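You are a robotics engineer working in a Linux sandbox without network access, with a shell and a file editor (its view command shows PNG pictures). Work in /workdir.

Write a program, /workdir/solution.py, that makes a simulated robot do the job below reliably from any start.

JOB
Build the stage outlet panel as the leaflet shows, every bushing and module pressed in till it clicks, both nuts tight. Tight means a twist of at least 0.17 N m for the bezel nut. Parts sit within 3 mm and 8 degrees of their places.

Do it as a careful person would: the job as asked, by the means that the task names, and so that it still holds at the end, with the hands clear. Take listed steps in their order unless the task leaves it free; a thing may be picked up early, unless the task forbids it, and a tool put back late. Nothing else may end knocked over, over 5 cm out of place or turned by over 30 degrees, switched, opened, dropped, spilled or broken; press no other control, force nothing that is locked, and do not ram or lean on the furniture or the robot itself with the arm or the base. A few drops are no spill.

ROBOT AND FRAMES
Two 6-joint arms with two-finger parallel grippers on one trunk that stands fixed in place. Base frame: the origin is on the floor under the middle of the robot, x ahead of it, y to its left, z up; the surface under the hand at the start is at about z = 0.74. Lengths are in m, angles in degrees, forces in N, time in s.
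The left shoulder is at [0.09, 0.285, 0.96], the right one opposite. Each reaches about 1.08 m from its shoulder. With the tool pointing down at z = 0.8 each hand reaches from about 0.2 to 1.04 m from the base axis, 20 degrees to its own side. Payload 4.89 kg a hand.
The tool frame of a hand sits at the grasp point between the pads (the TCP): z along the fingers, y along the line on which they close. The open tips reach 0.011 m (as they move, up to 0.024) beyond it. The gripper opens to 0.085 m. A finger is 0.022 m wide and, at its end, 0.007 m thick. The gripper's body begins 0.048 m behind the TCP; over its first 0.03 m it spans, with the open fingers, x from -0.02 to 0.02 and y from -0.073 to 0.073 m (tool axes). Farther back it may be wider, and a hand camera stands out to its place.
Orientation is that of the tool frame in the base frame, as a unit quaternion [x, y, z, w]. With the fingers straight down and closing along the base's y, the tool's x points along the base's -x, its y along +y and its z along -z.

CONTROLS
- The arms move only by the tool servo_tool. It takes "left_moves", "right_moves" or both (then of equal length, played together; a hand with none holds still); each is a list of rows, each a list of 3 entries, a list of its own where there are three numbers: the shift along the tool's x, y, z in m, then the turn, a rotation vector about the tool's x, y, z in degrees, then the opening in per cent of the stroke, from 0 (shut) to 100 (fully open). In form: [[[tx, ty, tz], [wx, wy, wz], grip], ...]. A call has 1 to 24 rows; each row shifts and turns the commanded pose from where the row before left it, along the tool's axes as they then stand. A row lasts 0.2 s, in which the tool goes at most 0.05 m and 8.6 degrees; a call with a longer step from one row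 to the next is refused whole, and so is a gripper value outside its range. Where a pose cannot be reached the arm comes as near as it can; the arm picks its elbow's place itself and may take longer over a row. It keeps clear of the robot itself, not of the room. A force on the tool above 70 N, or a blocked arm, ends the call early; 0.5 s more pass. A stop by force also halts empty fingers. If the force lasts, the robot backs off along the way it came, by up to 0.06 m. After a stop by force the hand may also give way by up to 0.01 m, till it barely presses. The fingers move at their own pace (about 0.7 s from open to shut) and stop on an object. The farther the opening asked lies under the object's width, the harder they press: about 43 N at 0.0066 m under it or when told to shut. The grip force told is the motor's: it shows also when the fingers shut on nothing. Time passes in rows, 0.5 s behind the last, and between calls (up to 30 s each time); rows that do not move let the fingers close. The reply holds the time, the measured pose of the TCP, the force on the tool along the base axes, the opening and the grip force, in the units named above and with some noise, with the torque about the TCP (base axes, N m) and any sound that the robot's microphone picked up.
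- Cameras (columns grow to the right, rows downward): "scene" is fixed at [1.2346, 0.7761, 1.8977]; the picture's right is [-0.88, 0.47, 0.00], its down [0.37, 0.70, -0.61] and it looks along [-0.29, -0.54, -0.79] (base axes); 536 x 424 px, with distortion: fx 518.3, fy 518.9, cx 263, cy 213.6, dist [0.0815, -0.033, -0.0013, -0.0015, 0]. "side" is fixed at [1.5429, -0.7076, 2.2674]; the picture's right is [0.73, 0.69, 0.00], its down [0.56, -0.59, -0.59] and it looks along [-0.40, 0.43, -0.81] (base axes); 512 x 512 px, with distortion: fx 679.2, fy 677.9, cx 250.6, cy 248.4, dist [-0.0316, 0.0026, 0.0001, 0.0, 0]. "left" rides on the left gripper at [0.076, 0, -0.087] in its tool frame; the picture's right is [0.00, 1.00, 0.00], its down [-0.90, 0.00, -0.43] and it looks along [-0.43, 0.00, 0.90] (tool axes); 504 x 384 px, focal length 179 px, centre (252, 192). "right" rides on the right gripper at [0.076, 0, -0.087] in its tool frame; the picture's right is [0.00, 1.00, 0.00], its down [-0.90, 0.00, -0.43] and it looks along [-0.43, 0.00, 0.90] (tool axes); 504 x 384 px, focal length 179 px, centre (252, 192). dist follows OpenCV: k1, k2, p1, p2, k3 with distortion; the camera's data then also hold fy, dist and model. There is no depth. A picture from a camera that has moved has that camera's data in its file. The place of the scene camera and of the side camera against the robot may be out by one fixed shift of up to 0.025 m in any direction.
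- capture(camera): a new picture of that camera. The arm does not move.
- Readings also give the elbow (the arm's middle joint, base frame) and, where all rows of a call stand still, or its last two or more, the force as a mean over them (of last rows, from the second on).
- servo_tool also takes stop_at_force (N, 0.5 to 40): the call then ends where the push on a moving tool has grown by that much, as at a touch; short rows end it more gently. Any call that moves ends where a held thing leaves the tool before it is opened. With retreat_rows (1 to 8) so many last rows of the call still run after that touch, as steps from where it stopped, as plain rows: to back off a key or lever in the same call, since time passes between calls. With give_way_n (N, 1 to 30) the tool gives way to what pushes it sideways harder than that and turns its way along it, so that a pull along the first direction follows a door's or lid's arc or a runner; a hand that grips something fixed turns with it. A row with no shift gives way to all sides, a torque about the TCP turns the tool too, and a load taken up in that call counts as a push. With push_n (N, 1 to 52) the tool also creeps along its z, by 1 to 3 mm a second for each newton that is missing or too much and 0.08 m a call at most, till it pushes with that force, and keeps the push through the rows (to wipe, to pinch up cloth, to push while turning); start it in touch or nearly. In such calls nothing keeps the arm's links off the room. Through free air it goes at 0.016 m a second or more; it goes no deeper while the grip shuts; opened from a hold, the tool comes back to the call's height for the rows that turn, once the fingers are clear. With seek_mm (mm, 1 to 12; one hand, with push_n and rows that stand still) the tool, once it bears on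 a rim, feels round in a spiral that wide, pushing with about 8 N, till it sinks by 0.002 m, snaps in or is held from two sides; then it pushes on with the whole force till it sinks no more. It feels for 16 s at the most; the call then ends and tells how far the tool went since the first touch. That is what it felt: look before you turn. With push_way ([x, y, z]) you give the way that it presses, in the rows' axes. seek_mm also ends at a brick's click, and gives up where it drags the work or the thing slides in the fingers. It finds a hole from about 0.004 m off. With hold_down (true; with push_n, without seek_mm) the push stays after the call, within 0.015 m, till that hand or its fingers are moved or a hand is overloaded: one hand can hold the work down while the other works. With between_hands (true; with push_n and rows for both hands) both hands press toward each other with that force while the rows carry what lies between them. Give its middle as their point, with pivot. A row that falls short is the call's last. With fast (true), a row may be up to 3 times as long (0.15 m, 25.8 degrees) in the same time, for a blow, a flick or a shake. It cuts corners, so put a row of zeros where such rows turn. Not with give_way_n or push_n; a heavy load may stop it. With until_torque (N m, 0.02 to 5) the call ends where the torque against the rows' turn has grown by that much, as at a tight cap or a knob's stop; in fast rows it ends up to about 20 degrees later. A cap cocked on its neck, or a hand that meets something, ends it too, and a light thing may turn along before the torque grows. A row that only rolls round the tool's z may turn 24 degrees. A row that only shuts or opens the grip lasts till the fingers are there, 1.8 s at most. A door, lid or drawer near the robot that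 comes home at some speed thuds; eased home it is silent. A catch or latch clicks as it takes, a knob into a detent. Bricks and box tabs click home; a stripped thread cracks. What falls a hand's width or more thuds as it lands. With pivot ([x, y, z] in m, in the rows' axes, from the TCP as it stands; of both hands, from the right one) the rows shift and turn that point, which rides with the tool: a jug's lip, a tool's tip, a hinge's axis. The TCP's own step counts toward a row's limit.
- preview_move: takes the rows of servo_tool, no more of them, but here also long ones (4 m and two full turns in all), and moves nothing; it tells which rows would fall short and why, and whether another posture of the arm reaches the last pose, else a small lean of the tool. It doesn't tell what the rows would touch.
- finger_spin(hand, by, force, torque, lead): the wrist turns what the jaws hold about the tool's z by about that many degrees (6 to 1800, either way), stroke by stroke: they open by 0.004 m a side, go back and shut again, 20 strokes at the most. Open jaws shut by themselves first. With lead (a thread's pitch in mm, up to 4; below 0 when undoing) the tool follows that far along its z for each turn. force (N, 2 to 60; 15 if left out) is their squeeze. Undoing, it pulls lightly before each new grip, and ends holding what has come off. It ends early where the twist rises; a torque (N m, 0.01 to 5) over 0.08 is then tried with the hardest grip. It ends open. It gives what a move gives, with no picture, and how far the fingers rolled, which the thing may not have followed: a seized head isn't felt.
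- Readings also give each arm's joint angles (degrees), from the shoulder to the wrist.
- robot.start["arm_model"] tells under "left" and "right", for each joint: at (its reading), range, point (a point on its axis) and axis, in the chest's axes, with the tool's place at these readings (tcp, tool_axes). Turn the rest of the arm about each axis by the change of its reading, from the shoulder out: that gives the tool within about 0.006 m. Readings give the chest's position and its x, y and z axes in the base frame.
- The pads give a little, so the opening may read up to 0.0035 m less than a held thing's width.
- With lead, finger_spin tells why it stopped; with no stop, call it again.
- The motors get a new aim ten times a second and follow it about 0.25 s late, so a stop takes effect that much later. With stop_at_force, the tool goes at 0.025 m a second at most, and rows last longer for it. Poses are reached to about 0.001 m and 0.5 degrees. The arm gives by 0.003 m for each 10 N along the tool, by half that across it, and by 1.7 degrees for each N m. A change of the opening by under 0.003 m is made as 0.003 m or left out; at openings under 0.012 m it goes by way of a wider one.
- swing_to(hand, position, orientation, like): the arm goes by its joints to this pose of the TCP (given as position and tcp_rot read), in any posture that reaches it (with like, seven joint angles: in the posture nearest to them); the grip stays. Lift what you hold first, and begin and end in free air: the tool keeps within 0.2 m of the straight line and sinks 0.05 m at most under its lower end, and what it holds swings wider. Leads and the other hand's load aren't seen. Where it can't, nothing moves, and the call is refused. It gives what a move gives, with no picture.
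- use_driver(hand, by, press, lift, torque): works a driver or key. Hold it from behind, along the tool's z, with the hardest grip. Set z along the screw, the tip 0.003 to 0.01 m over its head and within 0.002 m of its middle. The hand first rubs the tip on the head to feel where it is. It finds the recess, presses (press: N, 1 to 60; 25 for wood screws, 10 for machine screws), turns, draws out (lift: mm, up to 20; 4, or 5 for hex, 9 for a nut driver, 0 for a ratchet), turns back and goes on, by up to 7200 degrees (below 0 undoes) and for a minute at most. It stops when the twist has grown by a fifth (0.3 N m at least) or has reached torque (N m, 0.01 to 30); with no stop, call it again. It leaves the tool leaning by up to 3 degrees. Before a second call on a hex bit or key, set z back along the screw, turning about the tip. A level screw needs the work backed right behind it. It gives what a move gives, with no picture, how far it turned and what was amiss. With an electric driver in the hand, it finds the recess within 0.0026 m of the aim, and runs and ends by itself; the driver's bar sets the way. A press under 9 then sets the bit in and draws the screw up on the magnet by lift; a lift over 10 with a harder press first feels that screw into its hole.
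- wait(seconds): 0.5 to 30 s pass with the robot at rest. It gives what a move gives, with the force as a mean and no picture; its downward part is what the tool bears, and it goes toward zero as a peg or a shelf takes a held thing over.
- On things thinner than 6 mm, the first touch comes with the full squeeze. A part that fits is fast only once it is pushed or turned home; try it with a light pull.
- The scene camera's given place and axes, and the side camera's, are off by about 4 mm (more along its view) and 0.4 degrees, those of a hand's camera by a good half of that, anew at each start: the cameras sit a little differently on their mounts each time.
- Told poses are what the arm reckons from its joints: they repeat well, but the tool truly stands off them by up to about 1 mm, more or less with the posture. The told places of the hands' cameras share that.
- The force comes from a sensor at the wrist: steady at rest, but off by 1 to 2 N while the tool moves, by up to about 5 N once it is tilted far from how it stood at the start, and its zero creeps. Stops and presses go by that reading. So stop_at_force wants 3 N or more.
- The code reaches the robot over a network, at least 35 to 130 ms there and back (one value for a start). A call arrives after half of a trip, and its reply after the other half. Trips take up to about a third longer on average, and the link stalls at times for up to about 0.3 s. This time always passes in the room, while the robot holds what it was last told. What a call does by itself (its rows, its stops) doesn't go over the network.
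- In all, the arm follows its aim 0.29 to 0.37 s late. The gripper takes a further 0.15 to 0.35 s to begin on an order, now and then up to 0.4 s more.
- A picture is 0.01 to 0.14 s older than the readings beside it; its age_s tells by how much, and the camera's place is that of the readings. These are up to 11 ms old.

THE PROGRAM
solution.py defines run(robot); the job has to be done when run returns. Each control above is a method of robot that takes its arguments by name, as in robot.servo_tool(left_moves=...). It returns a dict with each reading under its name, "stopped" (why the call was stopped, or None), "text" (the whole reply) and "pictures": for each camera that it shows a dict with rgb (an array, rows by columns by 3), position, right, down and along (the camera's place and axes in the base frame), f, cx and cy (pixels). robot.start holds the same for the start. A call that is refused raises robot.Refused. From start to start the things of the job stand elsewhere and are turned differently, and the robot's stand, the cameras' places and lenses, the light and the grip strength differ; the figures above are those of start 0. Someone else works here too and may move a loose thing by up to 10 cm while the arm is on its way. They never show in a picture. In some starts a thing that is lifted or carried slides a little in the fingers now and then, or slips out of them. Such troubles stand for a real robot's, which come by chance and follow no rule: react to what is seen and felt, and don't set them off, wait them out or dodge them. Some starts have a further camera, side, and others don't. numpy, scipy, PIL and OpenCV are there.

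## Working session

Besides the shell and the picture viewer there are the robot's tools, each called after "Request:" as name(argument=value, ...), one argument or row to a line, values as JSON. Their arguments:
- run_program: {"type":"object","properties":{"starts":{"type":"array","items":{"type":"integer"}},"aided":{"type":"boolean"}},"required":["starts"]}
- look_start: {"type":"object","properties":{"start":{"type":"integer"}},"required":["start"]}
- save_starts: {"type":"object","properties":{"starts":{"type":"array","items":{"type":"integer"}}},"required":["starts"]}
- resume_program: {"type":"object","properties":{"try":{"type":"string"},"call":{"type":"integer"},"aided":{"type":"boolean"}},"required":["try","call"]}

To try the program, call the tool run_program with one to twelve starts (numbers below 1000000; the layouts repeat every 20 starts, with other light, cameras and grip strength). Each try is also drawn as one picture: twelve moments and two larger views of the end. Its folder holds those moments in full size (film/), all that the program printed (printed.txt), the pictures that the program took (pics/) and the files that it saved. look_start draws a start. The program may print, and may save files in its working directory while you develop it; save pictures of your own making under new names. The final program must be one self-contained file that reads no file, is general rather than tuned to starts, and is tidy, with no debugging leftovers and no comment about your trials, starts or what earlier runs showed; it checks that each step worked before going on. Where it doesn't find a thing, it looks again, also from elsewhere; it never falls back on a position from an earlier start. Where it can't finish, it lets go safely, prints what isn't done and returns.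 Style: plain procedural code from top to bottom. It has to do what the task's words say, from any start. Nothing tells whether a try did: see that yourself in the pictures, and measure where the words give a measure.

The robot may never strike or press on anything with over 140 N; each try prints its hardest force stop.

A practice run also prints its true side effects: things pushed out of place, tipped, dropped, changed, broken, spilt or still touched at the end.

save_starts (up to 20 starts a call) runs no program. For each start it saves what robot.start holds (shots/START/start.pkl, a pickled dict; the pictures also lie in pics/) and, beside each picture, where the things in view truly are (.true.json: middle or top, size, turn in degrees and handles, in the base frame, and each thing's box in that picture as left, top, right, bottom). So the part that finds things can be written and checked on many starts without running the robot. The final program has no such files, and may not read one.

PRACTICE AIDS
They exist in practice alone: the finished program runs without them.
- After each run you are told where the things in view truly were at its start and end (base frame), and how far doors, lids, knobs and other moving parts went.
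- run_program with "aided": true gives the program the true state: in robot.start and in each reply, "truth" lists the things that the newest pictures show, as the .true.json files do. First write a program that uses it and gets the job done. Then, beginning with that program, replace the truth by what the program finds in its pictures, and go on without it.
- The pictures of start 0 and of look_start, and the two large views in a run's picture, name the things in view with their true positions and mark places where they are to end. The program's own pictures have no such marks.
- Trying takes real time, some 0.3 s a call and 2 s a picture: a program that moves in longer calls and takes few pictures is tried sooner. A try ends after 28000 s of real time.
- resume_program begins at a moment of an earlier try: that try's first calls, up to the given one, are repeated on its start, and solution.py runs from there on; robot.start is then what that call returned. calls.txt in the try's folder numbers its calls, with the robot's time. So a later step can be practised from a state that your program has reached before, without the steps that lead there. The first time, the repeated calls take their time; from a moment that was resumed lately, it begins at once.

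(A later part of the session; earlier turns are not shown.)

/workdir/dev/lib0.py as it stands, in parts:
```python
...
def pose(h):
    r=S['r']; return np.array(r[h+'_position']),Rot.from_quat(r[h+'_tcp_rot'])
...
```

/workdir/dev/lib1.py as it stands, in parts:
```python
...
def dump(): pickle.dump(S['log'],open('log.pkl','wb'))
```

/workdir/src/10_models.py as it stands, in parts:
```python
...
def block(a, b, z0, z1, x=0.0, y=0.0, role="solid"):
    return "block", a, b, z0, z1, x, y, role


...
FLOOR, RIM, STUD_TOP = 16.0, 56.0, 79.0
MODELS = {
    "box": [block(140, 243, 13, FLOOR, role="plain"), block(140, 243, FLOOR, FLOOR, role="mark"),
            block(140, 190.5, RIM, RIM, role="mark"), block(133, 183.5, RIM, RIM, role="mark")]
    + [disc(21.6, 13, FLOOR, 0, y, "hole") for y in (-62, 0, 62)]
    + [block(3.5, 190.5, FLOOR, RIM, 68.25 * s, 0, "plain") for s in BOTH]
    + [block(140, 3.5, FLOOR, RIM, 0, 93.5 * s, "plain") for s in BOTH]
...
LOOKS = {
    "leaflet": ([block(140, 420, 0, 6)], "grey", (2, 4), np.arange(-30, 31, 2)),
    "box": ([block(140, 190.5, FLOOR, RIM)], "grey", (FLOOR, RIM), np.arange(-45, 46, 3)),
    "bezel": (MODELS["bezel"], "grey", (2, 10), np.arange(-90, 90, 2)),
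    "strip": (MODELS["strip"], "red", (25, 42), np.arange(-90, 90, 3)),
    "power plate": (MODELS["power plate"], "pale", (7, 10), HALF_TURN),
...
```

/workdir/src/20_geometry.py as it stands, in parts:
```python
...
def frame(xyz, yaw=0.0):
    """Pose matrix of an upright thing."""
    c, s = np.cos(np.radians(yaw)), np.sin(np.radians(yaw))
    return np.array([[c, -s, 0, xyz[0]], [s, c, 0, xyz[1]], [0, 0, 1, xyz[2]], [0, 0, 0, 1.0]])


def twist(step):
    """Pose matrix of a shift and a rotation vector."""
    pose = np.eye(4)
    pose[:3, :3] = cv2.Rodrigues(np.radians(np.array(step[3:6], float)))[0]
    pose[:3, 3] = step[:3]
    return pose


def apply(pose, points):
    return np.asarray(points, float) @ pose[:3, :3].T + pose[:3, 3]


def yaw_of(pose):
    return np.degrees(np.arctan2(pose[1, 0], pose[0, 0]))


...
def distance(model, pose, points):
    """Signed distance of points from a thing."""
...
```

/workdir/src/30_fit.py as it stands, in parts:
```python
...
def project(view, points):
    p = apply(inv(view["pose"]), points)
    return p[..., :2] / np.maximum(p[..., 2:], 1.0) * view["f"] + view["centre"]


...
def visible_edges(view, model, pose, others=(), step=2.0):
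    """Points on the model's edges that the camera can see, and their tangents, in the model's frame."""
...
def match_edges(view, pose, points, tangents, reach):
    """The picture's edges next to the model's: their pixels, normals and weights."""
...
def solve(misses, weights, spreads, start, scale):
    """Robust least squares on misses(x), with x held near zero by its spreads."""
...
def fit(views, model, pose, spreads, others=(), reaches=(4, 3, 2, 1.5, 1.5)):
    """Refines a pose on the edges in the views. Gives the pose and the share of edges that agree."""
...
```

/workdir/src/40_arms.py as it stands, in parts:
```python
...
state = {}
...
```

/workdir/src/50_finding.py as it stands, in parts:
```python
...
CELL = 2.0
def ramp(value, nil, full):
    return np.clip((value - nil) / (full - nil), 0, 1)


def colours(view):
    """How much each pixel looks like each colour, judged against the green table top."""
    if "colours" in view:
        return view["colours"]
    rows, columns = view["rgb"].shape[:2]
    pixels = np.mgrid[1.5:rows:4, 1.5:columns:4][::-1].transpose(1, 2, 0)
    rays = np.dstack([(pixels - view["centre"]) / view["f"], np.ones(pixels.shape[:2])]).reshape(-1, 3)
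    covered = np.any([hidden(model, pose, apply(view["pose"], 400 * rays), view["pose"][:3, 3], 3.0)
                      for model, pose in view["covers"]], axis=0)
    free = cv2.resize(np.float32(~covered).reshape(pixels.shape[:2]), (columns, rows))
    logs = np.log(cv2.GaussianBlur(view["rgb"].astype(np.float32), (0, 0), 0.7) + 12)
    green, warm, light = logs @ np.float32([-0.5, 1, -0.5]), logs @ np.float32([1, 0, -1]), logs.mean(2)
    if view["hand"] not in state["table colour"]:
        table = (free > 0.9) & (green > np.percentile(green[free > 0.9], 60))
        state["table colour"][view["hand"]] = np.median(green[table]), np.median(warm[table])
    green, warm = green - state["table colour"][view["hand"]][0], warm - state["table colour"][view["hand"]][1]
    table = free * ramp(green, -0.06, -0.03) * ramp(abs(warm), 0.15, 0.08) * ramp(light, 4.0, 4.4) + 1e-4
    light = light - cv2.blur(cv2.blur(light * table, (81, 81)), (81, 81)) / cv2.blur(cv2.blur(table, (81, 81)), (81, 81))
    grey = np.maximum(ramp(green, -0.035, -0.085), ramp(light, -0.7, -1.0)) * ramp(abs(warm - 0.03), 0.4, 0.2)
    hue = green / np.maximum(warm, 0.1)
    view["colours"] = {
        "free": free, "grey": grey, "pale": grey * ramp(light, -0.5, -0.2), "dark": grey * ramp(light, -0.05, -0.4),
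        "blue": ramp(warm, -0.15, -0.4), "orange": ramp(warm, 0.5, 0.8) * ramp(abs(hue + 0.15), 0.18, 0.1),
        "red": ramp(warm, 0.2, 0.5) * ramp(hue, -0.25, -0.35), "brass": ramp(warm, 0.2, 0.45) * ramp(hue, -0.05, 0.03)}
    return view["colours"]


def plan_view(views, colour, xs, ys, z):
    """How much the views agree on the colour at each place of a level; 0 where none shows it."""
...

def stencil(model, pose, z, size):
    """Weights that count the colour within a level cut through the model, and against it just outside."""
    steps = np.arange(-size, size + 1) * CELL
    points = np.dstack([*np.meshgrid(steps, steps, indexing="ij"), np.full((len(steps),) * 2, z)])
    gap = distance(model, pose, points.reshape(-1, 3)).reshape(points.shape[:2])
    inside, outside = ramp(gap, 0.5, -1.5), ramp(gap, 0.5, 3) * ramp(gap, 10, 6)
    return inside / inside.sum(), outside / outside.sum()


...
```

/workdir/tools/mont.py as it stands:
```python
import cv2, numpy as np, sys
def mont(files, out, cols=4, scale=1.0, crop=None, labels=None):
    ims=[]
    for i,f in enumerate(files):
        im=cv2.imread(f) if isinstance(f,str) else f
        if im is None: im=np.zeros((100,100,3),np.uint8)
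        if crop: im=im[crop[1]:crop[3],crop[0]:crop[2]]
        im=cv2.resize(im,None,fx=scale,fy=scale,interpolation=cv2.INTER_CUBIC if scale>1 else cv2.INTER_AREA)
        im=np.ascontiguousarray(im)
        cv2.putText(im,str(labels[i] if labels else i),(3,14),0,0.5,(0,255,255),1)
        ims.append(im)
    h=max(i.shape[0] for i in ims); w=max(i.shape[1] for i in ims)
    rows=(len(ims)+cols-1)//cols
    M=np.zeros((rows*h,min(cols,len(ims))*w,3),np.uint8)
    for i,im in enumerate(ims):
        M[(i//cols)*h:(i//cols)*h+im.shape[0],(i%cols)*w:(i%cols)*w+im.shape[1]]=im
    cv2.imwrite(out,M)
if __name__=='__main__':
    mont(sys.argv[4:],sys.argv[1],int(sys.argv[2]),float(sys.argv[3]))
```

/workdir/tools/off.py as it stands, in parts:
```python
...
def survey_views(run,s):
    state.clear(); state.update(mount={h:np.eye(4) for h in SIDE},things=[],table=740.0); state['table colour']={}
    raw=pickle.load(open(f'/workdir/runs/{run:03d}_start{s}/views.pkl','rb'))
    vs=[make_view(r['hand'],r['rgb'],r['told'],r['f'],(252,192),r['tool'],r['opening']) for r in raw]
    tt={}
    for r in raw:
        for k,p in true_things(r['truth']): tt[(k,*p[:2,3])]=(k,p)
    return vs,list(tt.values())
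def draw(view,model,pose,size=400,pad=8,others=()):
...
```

View /workdir/v/a.png

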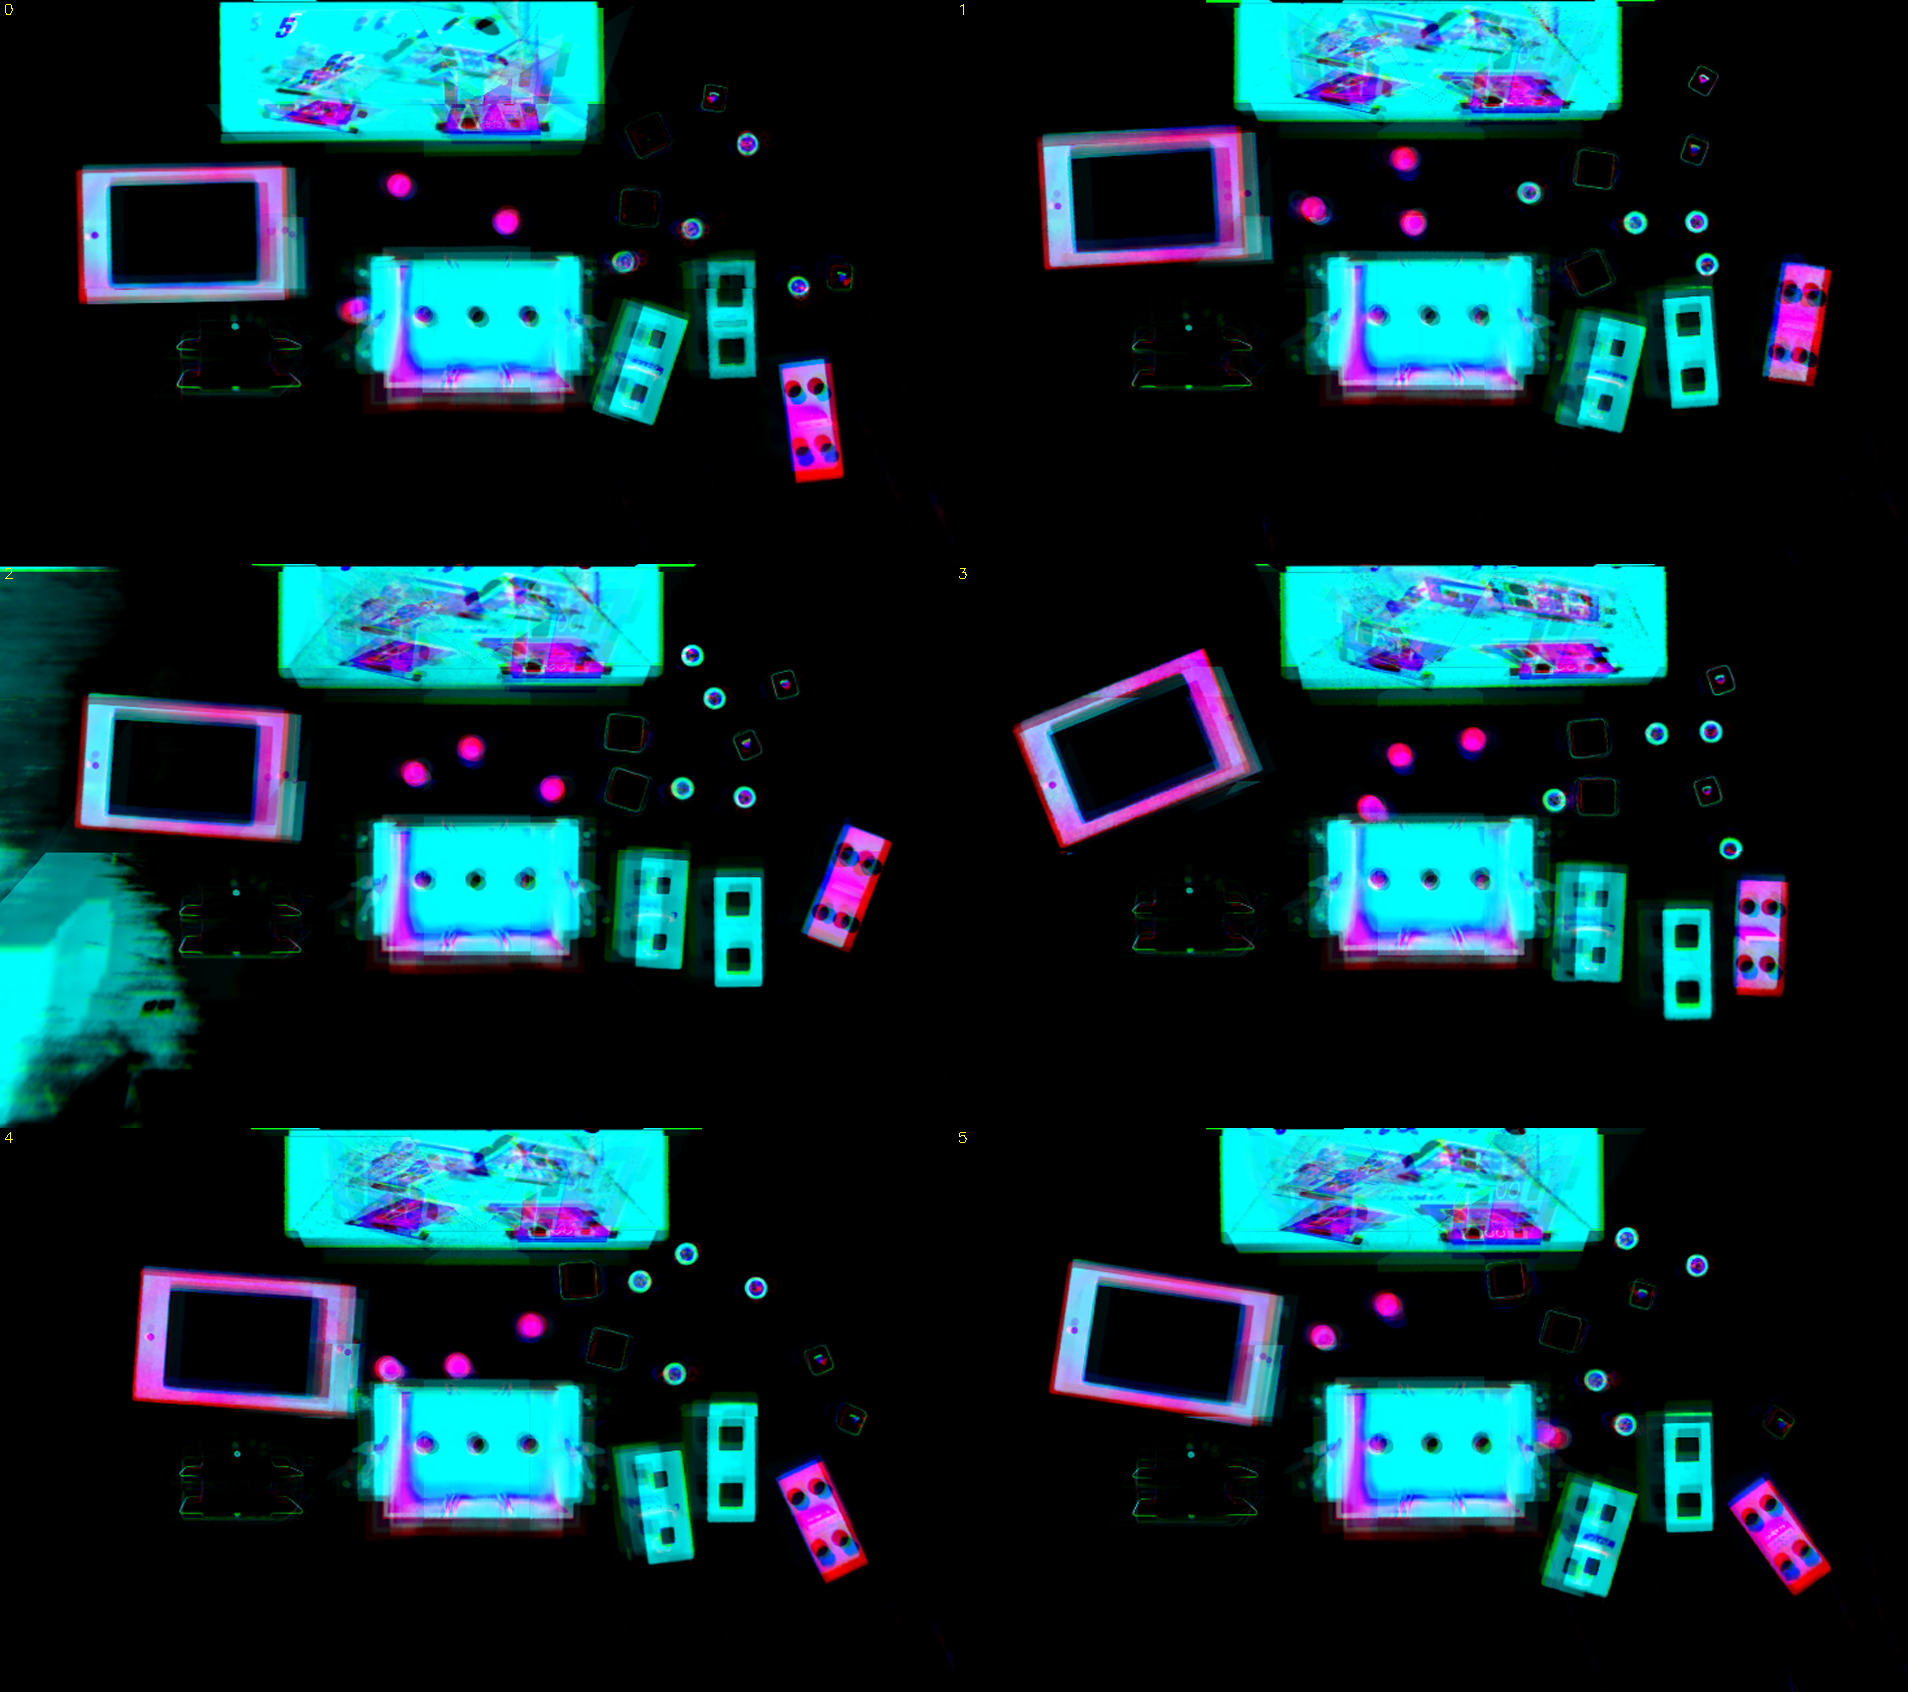

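```bash
cd /workdir && python3 - <<'EOF'
import re
s=open('src/50_finding.py').read()
s=s.replace('''    grey = np.maximum(ramp(green, -0.035, -0.085), ramp(light, -0.7, -1.0)) * ramp(abs(warm - 0.03), 0.4, 0.2)
''','''    thing = np.maximum(ramp(green, -0.035, -0.085), ramp(light, -0.7, -1.0))
    grey = thing * ramp(abs(warm - 0.03), 0.4, 0.2)
''').replace('"free": free, "grey"','"free": free, "any": thing, "grey"')
a=s.index('def stencil'); 
s=s[:a]+'''def stencil(model, z, size):
    """Weights that count for a colour just within a level cut through the model, and against it just outside."""
    steps = np.arange(-size, size + 1) * CELL
    points = np.dstack([*np.meshgrid(steps, steps, indexing="ij"), np.full((len(steps),) * 2, z)])
    gap, whole = [distance(m, np.eye(4), points.reshape(-1, 3)).reshape(points.shape[:2]) for m in (
        [p[:3] + (z - 50, z + 50) + p[5:] for p in model if p[3] < z < p[4] and p[7] in roles]
        for roles in (("solid", "plain", "hole"), ("solid", "plain")))]
    inside, outside = ramp(gap, 0.5, -1.5) * ramp(gap, -14, -8), ramp(gap, 0.5, 3) * ramp(gap, 10, 6)
    holes, outside = outside * (whole < 0), outside * (whole >= 0)
    outside += holes * min(8, outside.sum() / (holes.sum() + 1e-9))
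    return np.float32(inside / inside.sum() - outside / outside.sum())


def candidates(views, kind, middle, reach, count):
    """The likeliest places of a kind of thing within reach of the middle, as (score, pose)."""
    model, colour, levels, yaws = LOOKS[kind]
    size = int((max(np.hypot(p[1], p[2]) for p in model) / 2 + 10) / CELL)
    xs, ys = [m + CELL * np.arange(-int(r / CELL) - size, int(r / CELL) + size + 1) for m, r in zip(middle, reach)]
    plan = np.min([plan_view(views, colour, xs, ys, middle[2] + z) for z in levels], axis=0)
    weights = stencil(model, np.mean(levels), size)
    scores = np.array([cv2.filter2D(plan, -1, cv2.warpAffine(weights, cv2.getRotationMatrix2D(
        (size, size), float(yaw), 1), weights.shape))[size:-size, size:-size] for yaw in yaws])
    best, xs, ys, found = scores.max(0), xs[size:-size], ys[size:-size], []
    for _ in range(count):
        i, j = np.unravel_index(np.argmax(best), best.shape)
        found.append((best[i, j], frame((xs[i], ys[j], middle[2]), yaws[scores[:, i, j].argmax()])))
        best[np.hypot(xs[:, None] - xs[i], ys - ys[j]) < 22] = -1
    return found


def calibrate(hand, views, box):
    """Finds how the camera sits on the hand from views of the box all round. Gives the box's pose."""
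    model, x = MODELS["box"], np.zeros(12)
    for reach in (7, 6, 5, 4, 3, 2, 2, 1.5, 1.5):
        matches = []
        for view in views:
            points, tangents = visible_edges(view, model, box @ twist(x[6:]))
            matches.append((view, points) + match_edges(view, box @ twist(x[6:]), points, tangents, reach))

        def misses(step):
            return np.concatenate([((project({**v, "pose": v["told"] @ twist(step[:6])}, apply(box @ twist(step[6:]), p))
                                     - found) * normals).sum(1) for v, p, found, normals, _ in matches])

        x = solve(misses, 0.1 * np.concatenate([m[4] for m in matches]), [3] * 3 + [0.3] * 3 + [9, 9, 9, 0, 0, 5], x, reach / 3)
        state["mount"][hand] = twist(x[:6])
        for view in views:
            view["pose"] = view["told"] @ state["mount"][hand]
    return box @ twist(x[6:])


'''
open('src/50_finding.py','w').write(s)
s=open('src/10_models.py').read()
s=s.replace('([block(140, 420, 0, 6)], "grey"','([block(140, 420, 0, 6)], "any"').replace('([block(140, 190.5, FLOOR, RIM)], "grey", (FLOOR, RIM)','(MODELS["box"], "grey", (15,)')
open('src/10_models.py','w').write(s)
EOF
cat > /tmp/a.py <<'EOF'
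exec(open('/workdir/tools/off.py').read())
ims=[]
CAL={}
for s in (2,9,14,17,5,11):
    vs,tt=survey_views(8,s); print('start',s)
    for k in ('leaflet','box'):
        c=candidates(vs[:2],k,(800,0,740),(330,400),3)
        print('  ',k,*[f"{sc:.2f}({T[0,3]:.0f},{T[1,3]:.0f},{yaw_of(T):.0f})" for sc,T in c])
    for h,use in (('left',vs[5:11]),('right',vs[14:20])):
        t0=time.time(); B=calibrate(h,use,c[0][1]); M=state['mount'][h]; CAL[s,h]=M,B
        print('  ',h,B[:3,3],round(yaw_of(B),2),M[:3,3],Rotation.from_matrix(M[:3,:3]).as_rotvec(degrees=True),'cam in tool',(inv(use[0]['tool'])@use[0]['pose'])[:3,3],round(time.time()-t0,1))
        o=[fit([v],MODELS['box'],B,(2,2,2,0,0,1),reaches=(2,1.5)) for v in use]
        print('      ',*[f"{T[:3,3]-B[:3,3]}{q:.2f}" for T,q in o])
        if s in(2,): ims+=[draw(v,MODELS['box'],B,620) for v in use[1::2]]
pickle.dump(CAL,open('cal8.pkl','wb'))
mont(ims,'v/a.png',3)
EOF
python3 /tmp/a.py
```

```text
start 2
   leaflet 0.58(560,-84,0) 0.54(586,-84,0) 0.36(560,-62,0)
   box 0.42(766,-340,0) 0.26(586,-172,0) 0.25(718,-342,3)Traceback (most recent call last):
  File "/tmp/a.py", line 10, in <module>
    t0=time.time(); B=calibrate(h,use,c[0][1]); M=state['mount'][h]; CAL[s,h]=M,B
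                      ~~~~~~~~~^^^^^^^^^^^^^^^
  File "/workdir/src/50_finding.py", line 87, in calibrate
    matches.append((view, points) + match_edges(view, box @ twist(x[6:]), points, tangents, reach))
                                    ~~~~~~~~~~~^^^^^^^^^^^^^^^^^^^^^^^^^^^^^^^^^^^^^^^^^^^^^^^^^^^
  File "/workdir/src/30_fit.py", line 69, in match_edges
    slope = sample(view["slope"][0], pixels[:, None] + steps[:, None] * normals[:, None]) * normals[:, None, :1]
            ~~~~~~^^^^^^^^^^^^^^^^^^^^^^^^^^^^^^^^^^^^^^^^^^^^^^^^^^^^^^^^^^^^^^^^^^^^^^^
  File "/workdir/src/30_fit.py", line 17, in sample
    flat = pixels.reshape(len(pixels), -1, 2)
ValueError: cannot reshape array of size 0 into shape (0,newaxis,2)
```

View /workdir/v/a.png

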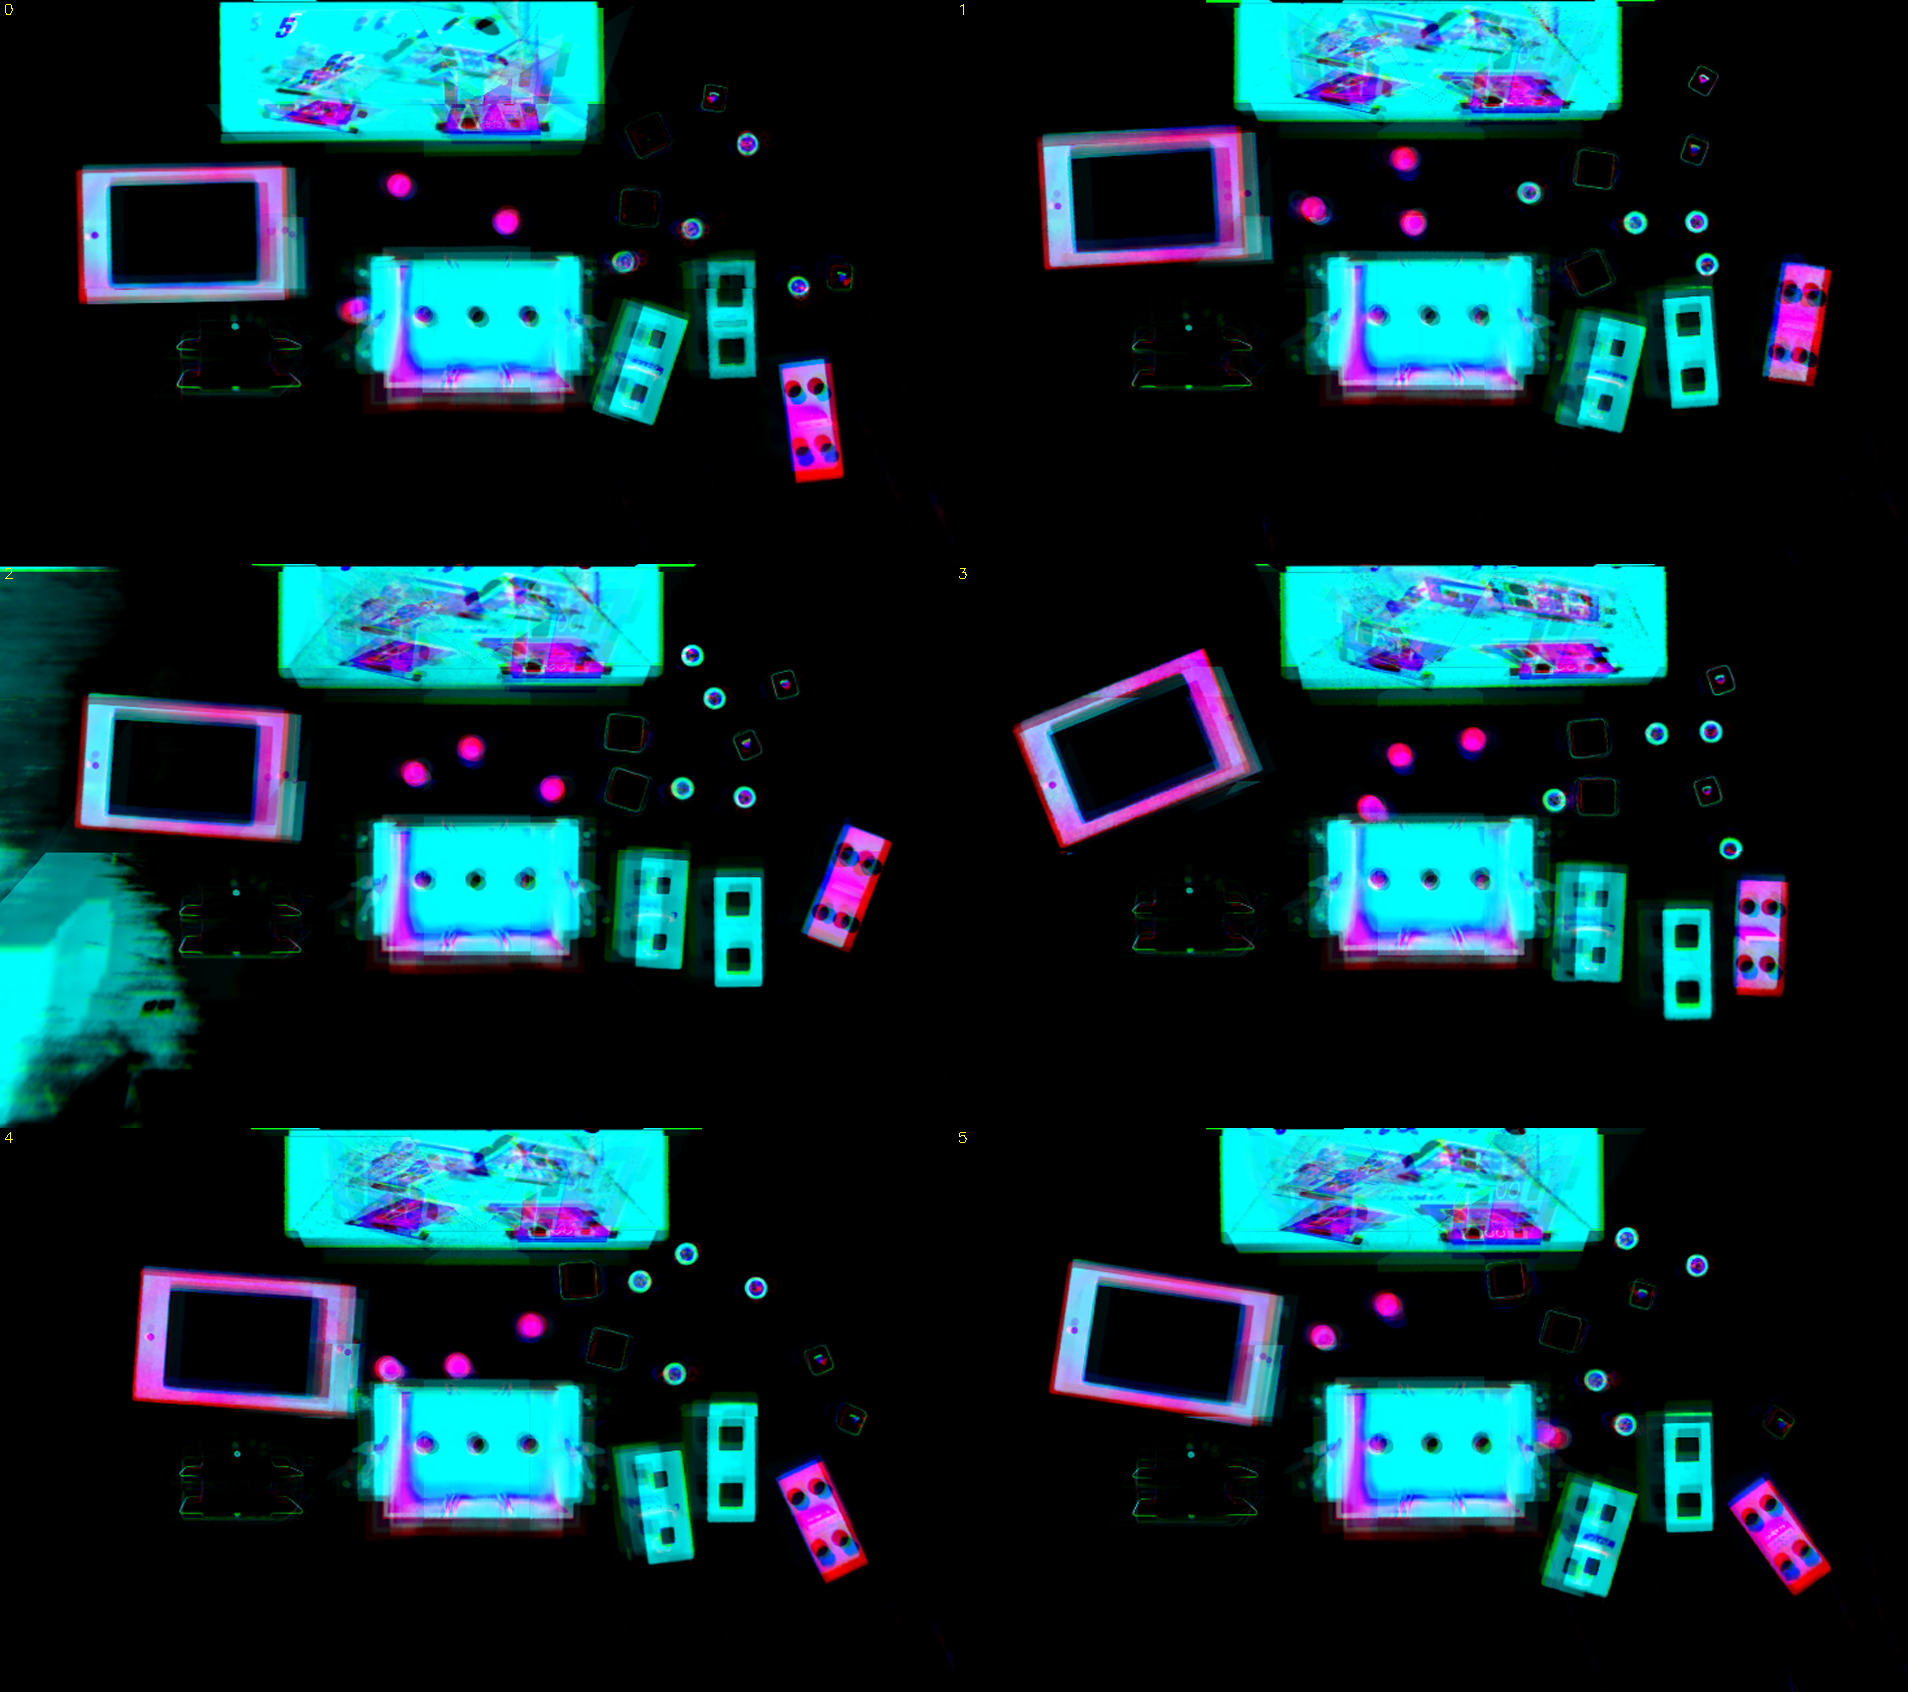

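```bash
cd /workdir && sed -i 's/ramp(gap, 0.5, -1.5) \* ramp(gap, -14, -8)/ramp(gap, 0.5, -1.5)/' src/50_finding.py && sed -i 's/\[block(140, 420, 0, 6)\], "any"/[block(200, 420, 0, 6)], "any"/' src/10_models.py && cat > /tmp/a.py <<'EOF'
exec(open('/workdir/tools/off.py').read())
ims=[]
CAL={}
for s in (2,9,14,17,5,11):
    vs,tt=survey_views(8,s); print('start',s)
    for k,use in (('leaflet',vs[:2]),('box',[vs[5],vs[14]])):
        c=candidates(use,k,(800,0,740),(330,400),3)
        print('  ',k,*[f"{sc:.2f}({T[0,3]:.0f},{T[1,3]:.0f},{yaw_of(T):.0f})" for sc,T in c])
    for h,use in (('left',vs[5:11]),('right',vs[14:20])):
        t0=time.time(); B=calibrate(h,use,c[0][1]); M=state['mount'][h]; CAL[s,h]=M,B
        print('  ',h,B[:3,3],round(yaw_of(B),2),M[:3,3],Rotation.from_matrix(M[:3,:3]).as_rotvec(degrees=True),'cam in tool',(inv(use[0]['tool'])@use[0]['pose'])[:3,3],round(time.time()-t0,1))
        o=[fit([v],MODELS['box'],B,(2,2,2,0,0,1),reaches=(2,1.5)) for v in use]
        print('      ',*[f"{(T[:3,3]-B[:3,3]).round(1)}{q:.2f}" for T,q in o])
        if s in(2,): ims+=[draw(v,MODELS['box'],B,620) for v in use[1::2]]
pickle.dump(CAL,open('cal8.pkl','wb'))
mont(ims,'v/a.png',3)
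EOF
python3 /tmp/a.py
```

```text
start 2
   leaflet 0.79(564,-84,0) 0.77(586,-84,0) 0.64(574,-104,-4)
   box 0.36(682,-196,0) 0.35(676,-174,3) 0.33(682,-150,0)Traceback (most recent call last):
  File "/tmp/a.py", line 10, in <module>
    t0=time.time(); B=calibrate(h,use,c[0][1]); M=state['mount'][h]; CAL[s,h]=M,B
                      ~~~~~~~~~^^^^^^^^^^^^^^^
  File "/workdir/src/50_finding.py", line 87, in calibrate
    matches.append((view, points) + match_edges(view, box @ twist(x[6:]), points, tangents, reach))
                                    ~~~~~~~~~~~^^^^^^^^^^^^^^^^^^^^^^^^^^^^^^^^^^^^^^^^^^^^^^^^^^^
  File "/workdir/src/30_fit.py", line 69, in match_edges
    slope = sample(view["slope"][0], pixels[:, None] + steps[:, None] * normals[:, None]) * normals[:, None, :1]
            ~~~~~~^^^^^^^^^^^^^^^^^^^^^^^^^^^^^^^^^^^^^^^^^^^^^^^^^^^^^^^^^^^^^^^^^^^^^^^
  File "/workdir/src/30_fit.py", line 17, in sample
    flat = pixels.reshape(len(pixels), -1, 2)
ValueError: cannot reshape array of size 0 into shape (0,newaxis,2)
```

```bash
cd /workdir && python3 - <<'EOF'
s=open('src/50_finding.py').read()
s=s.replace('''    return np.float32(inside / inside.sum() - outside / outside.sum())''','''    border = inside * ramp(gap, -10, -6)
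    return np.float32((inside / inside.sum() + border / border.sum()) / 2 - outside / outside.sum())''')
open('src/50_finding.py','w').write(s)
EOF
sed -i 's/(MODELS\["box"\], "grey"/(MODELS["box"], "pale"/' src/10_models.py; python3 /tmp/a.py
```

```text
start 2
   leaflet 0.64(556,-84,0) 0.61(590,-84,0) 0.45(556,-106,0)
   box 0.52(870,-2,0) 0.29(870,62,0) 0.28(764,-338,0)
   left [865.11   0.13 739.25] 0.05 [ 3.36 -3.55  1.29] [ 0.05 -0.13  0.25] cam in tool [ 77.6    1.46 -84.9 ] 4.0
       [-0.1  0.4  0.5]0.85 [ 0.1 -0.  -0.2]0.87 [-0. -0. -0.]0.85 [-0.1 -0.  -0. ]0.88 [0.  0.  0.1]0.88 [-0.1 -0.  -0.2]0.89
   right [865.41   0.78 739.63] 0.04 [ 1.77 -2.34  1.57] [-0.01  0.01  0.26] cam in tool [ 75.33   1.34 -85.47] 3.9
       [ 0.   0.3 -0.3]0.75 [ 0.1  0.1 -0. ]0.83 [-0.1  0.1  0.1]0.76 [ 0. -0. -0.]0.79 [-0.  -0.   0.1]0.81 [-0.1 -0.2 -0.5]0.78
start 9
   leaflet 0.59(530,-4,0) 0.56(590,-4,0) 0.44(552,-4,0)
   box 0.57(866,-4,0) 0.33(728,-326,3) 0.30(864,-66,0)
   left [864.49  -1.35 739.61] -0.09 [ 3.27 -0.78 -2.02] [ 0.07 -0.04  0.08] cam in tool [ 76.64   1.16 -88.82] 3.8
       [-0.2 -0.3  0.1]0.84 [-0.   0.  -0.1]0.87 [ 0.1  0.1 -0.1]0.79 [-0.2  0.1  0.1]0.85 [ 0.  -0.1  0.1]0.87 [ 0.1 -0.2 -0.1]0.86
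   right [865.63  -0.56 739.08] -0.15 [ 1.26  0.39 -6.09] [-0.06 -0.08 -0.03] cam in tool [ 76.66   0.85 -93.46] 4.0
       [-0.1 -0.3 -0.1]0.82 [-0.  -0.3  0. ]0.83 [0.1 0.2 0.2]0.82 [-0.   0.4 -0.1]0.85 [ 0.1 -0.1 -0.2]0.84 [-0.1 -0.1  0.2]0.84
start 14
   leaflet 0.55(534,-8,0) 0.55(592,-8,0) 0.43(556,-8,0)
   box 0.54(866,-2,0) 0.30(736,-336,-3) 0.28(902,8,36)
   left [865.3   -0.26 739.94] 0.09 [ 2.6   0.14 -1.19] [-0.09  0.13  0.05] cam in tool [ 75.47   0.67 -88.59] 3.8
       [-0.2  0.   0.4]0.82 [ 0.   0.2 -0.2]0.85 [ 0.  -0.   0.1]0.82 [-0.  -0.1  0.1]0.85 [ 0.1  0.  -0.1]0.86 [-0.1  0.  -0.1]0.85
   right [865.37   0.02 738.74] -0.14 [ 0.59 -2.48 -2.83] [ 0.2  -0.11  0.07] cam in tool [ 77.68   0.05 -89.53] 3.8
       [-0.3 -0.1  0.9]0.79 [-0.  -0.1 -0.1]0.82 [ 0.  -0.  -0.2]0.78 [-0.1  0.1 -0. ]0.83 [ 0.1  0.1 -0. ]0.84 [-0.1 -0.1 -0.1]0.84
start 17
   leaflet 0.58(534,56,0) 0.55(590,56,0) 0.44(556,56,0)
   box 0.56(866,-2,0) 0.31(924,280,-3) 0.30(866,62,0)
   left [865.1   -0.3  739.29] 0.06 [ 2.77 -0.44 -0.09] [-0.04 -0.07  0.16] cam in tool [ 75.32   0.72 -87.44] 3.8
       [ 0.1  0.  -0.1]0.75 [-0.1  0.2 -0.3]0.83 [0.1 0.1 0.1]0.77 [-0.1 -0.2 -0. ]0.77 [ 0.1 -0.1 -0.1]0.84 [-0.1 -0.  -0.1]0.83
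   right [865.02   0.59 739.51] 0.07 [ 1.2  -0.35 -2.76] [ 0.03 -0.09  0.13] cam in tool [ 75.69   0.95 -90.4 ] 3.7
       [-0.5  0.3  0.5]0.83 [ 0.1  0.3 -0.3]0.86 [-0.1 -0.2  0.1]0.86 [-0.2  0.1 -0.1]0.87 [ 0.1  0.2 -0. ]0.86 [ 0.1 -0.1 -0.1]0.88
start 5
   leaflet 0.58(592,-2,0) 0.54(532,0,0) 0.43(592,-24,0)
   box 0.56(868,0,0) 0.29(868,-64,0) 0.28(868,62,0)
   left [865.21  -0.63 739.09] 0.01 [ 2.26 -3.47 -1.58] [0.06 0.01 0.16] cam in tool [ 78.89  -0.09 -87.58] 3.3
       [-0.1 -0.  -0. ]0.80 [-0.   0.  -0.1]0.85 [ 0.   0.1 -0.1]0.82 [-0.1 -0.1  0.1]0.87 [ 0.2 -0.  -0.1]0.87 [-0.1 -0.  -0.1]0.86
   right [865.    -0.08 738.86] -0.06 [-0.9  -1.34  0.05] [ 0.03 -0.08  0.03] cam in tool [ 75.43  -1.45 -87.28] 3.0
       [ 0.3  0.1 -0.1]0.78 [-0.  -0.1 -0.3]0.85 [0.1 0.1 0. ]0.89 [0.  0.1 0.1]0.88 [-0.  -0.1  0.1]0.86 [-0.1 -0.1 -0. ]0.88
start 11
   leaflet 0.58(534,-26,0) 0.52(588,-26,0) 0.42(566,-26,0)
   box 0.54(866,-2,0) 0.32(744,-306,-9) 0.27(868,-62,0)
   left [863.94  -0.51 737.82] -0.1 [ 3.21 -1.65 -2.86] [0.   0.09 0.11] cam in tool [ 78.02   0.98 -89.28] 3.8
       [-0.2 -0.2  0. ]0.87 [-0.   0.  -0.3]0.88 [0.  0.2 0. ]0.84 [-0.1 -0.3 -0.1]0.88 [ 0.2 -0.1 -0. ]0.88 [-0.1  0.1  0.1]0.87
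   right [865.19   0.51 739.91] -0.08 [-0.21 -2.95  1.51] [ 0.08 -0.13  0.32] cam in tool [ 75.84  -0.36 -85.22] 2.9
       [-0.2 -0.   0.1]0.80 [ 0.2  0.1 -0. ]0.83 [-0.1  0.2 -0.2]0.83 [ 0.2 -0.1  0.2]0.84 [-0.1 -0.1 -0. ]0.82 [-0.  -0.1 -0.1]0.86
```

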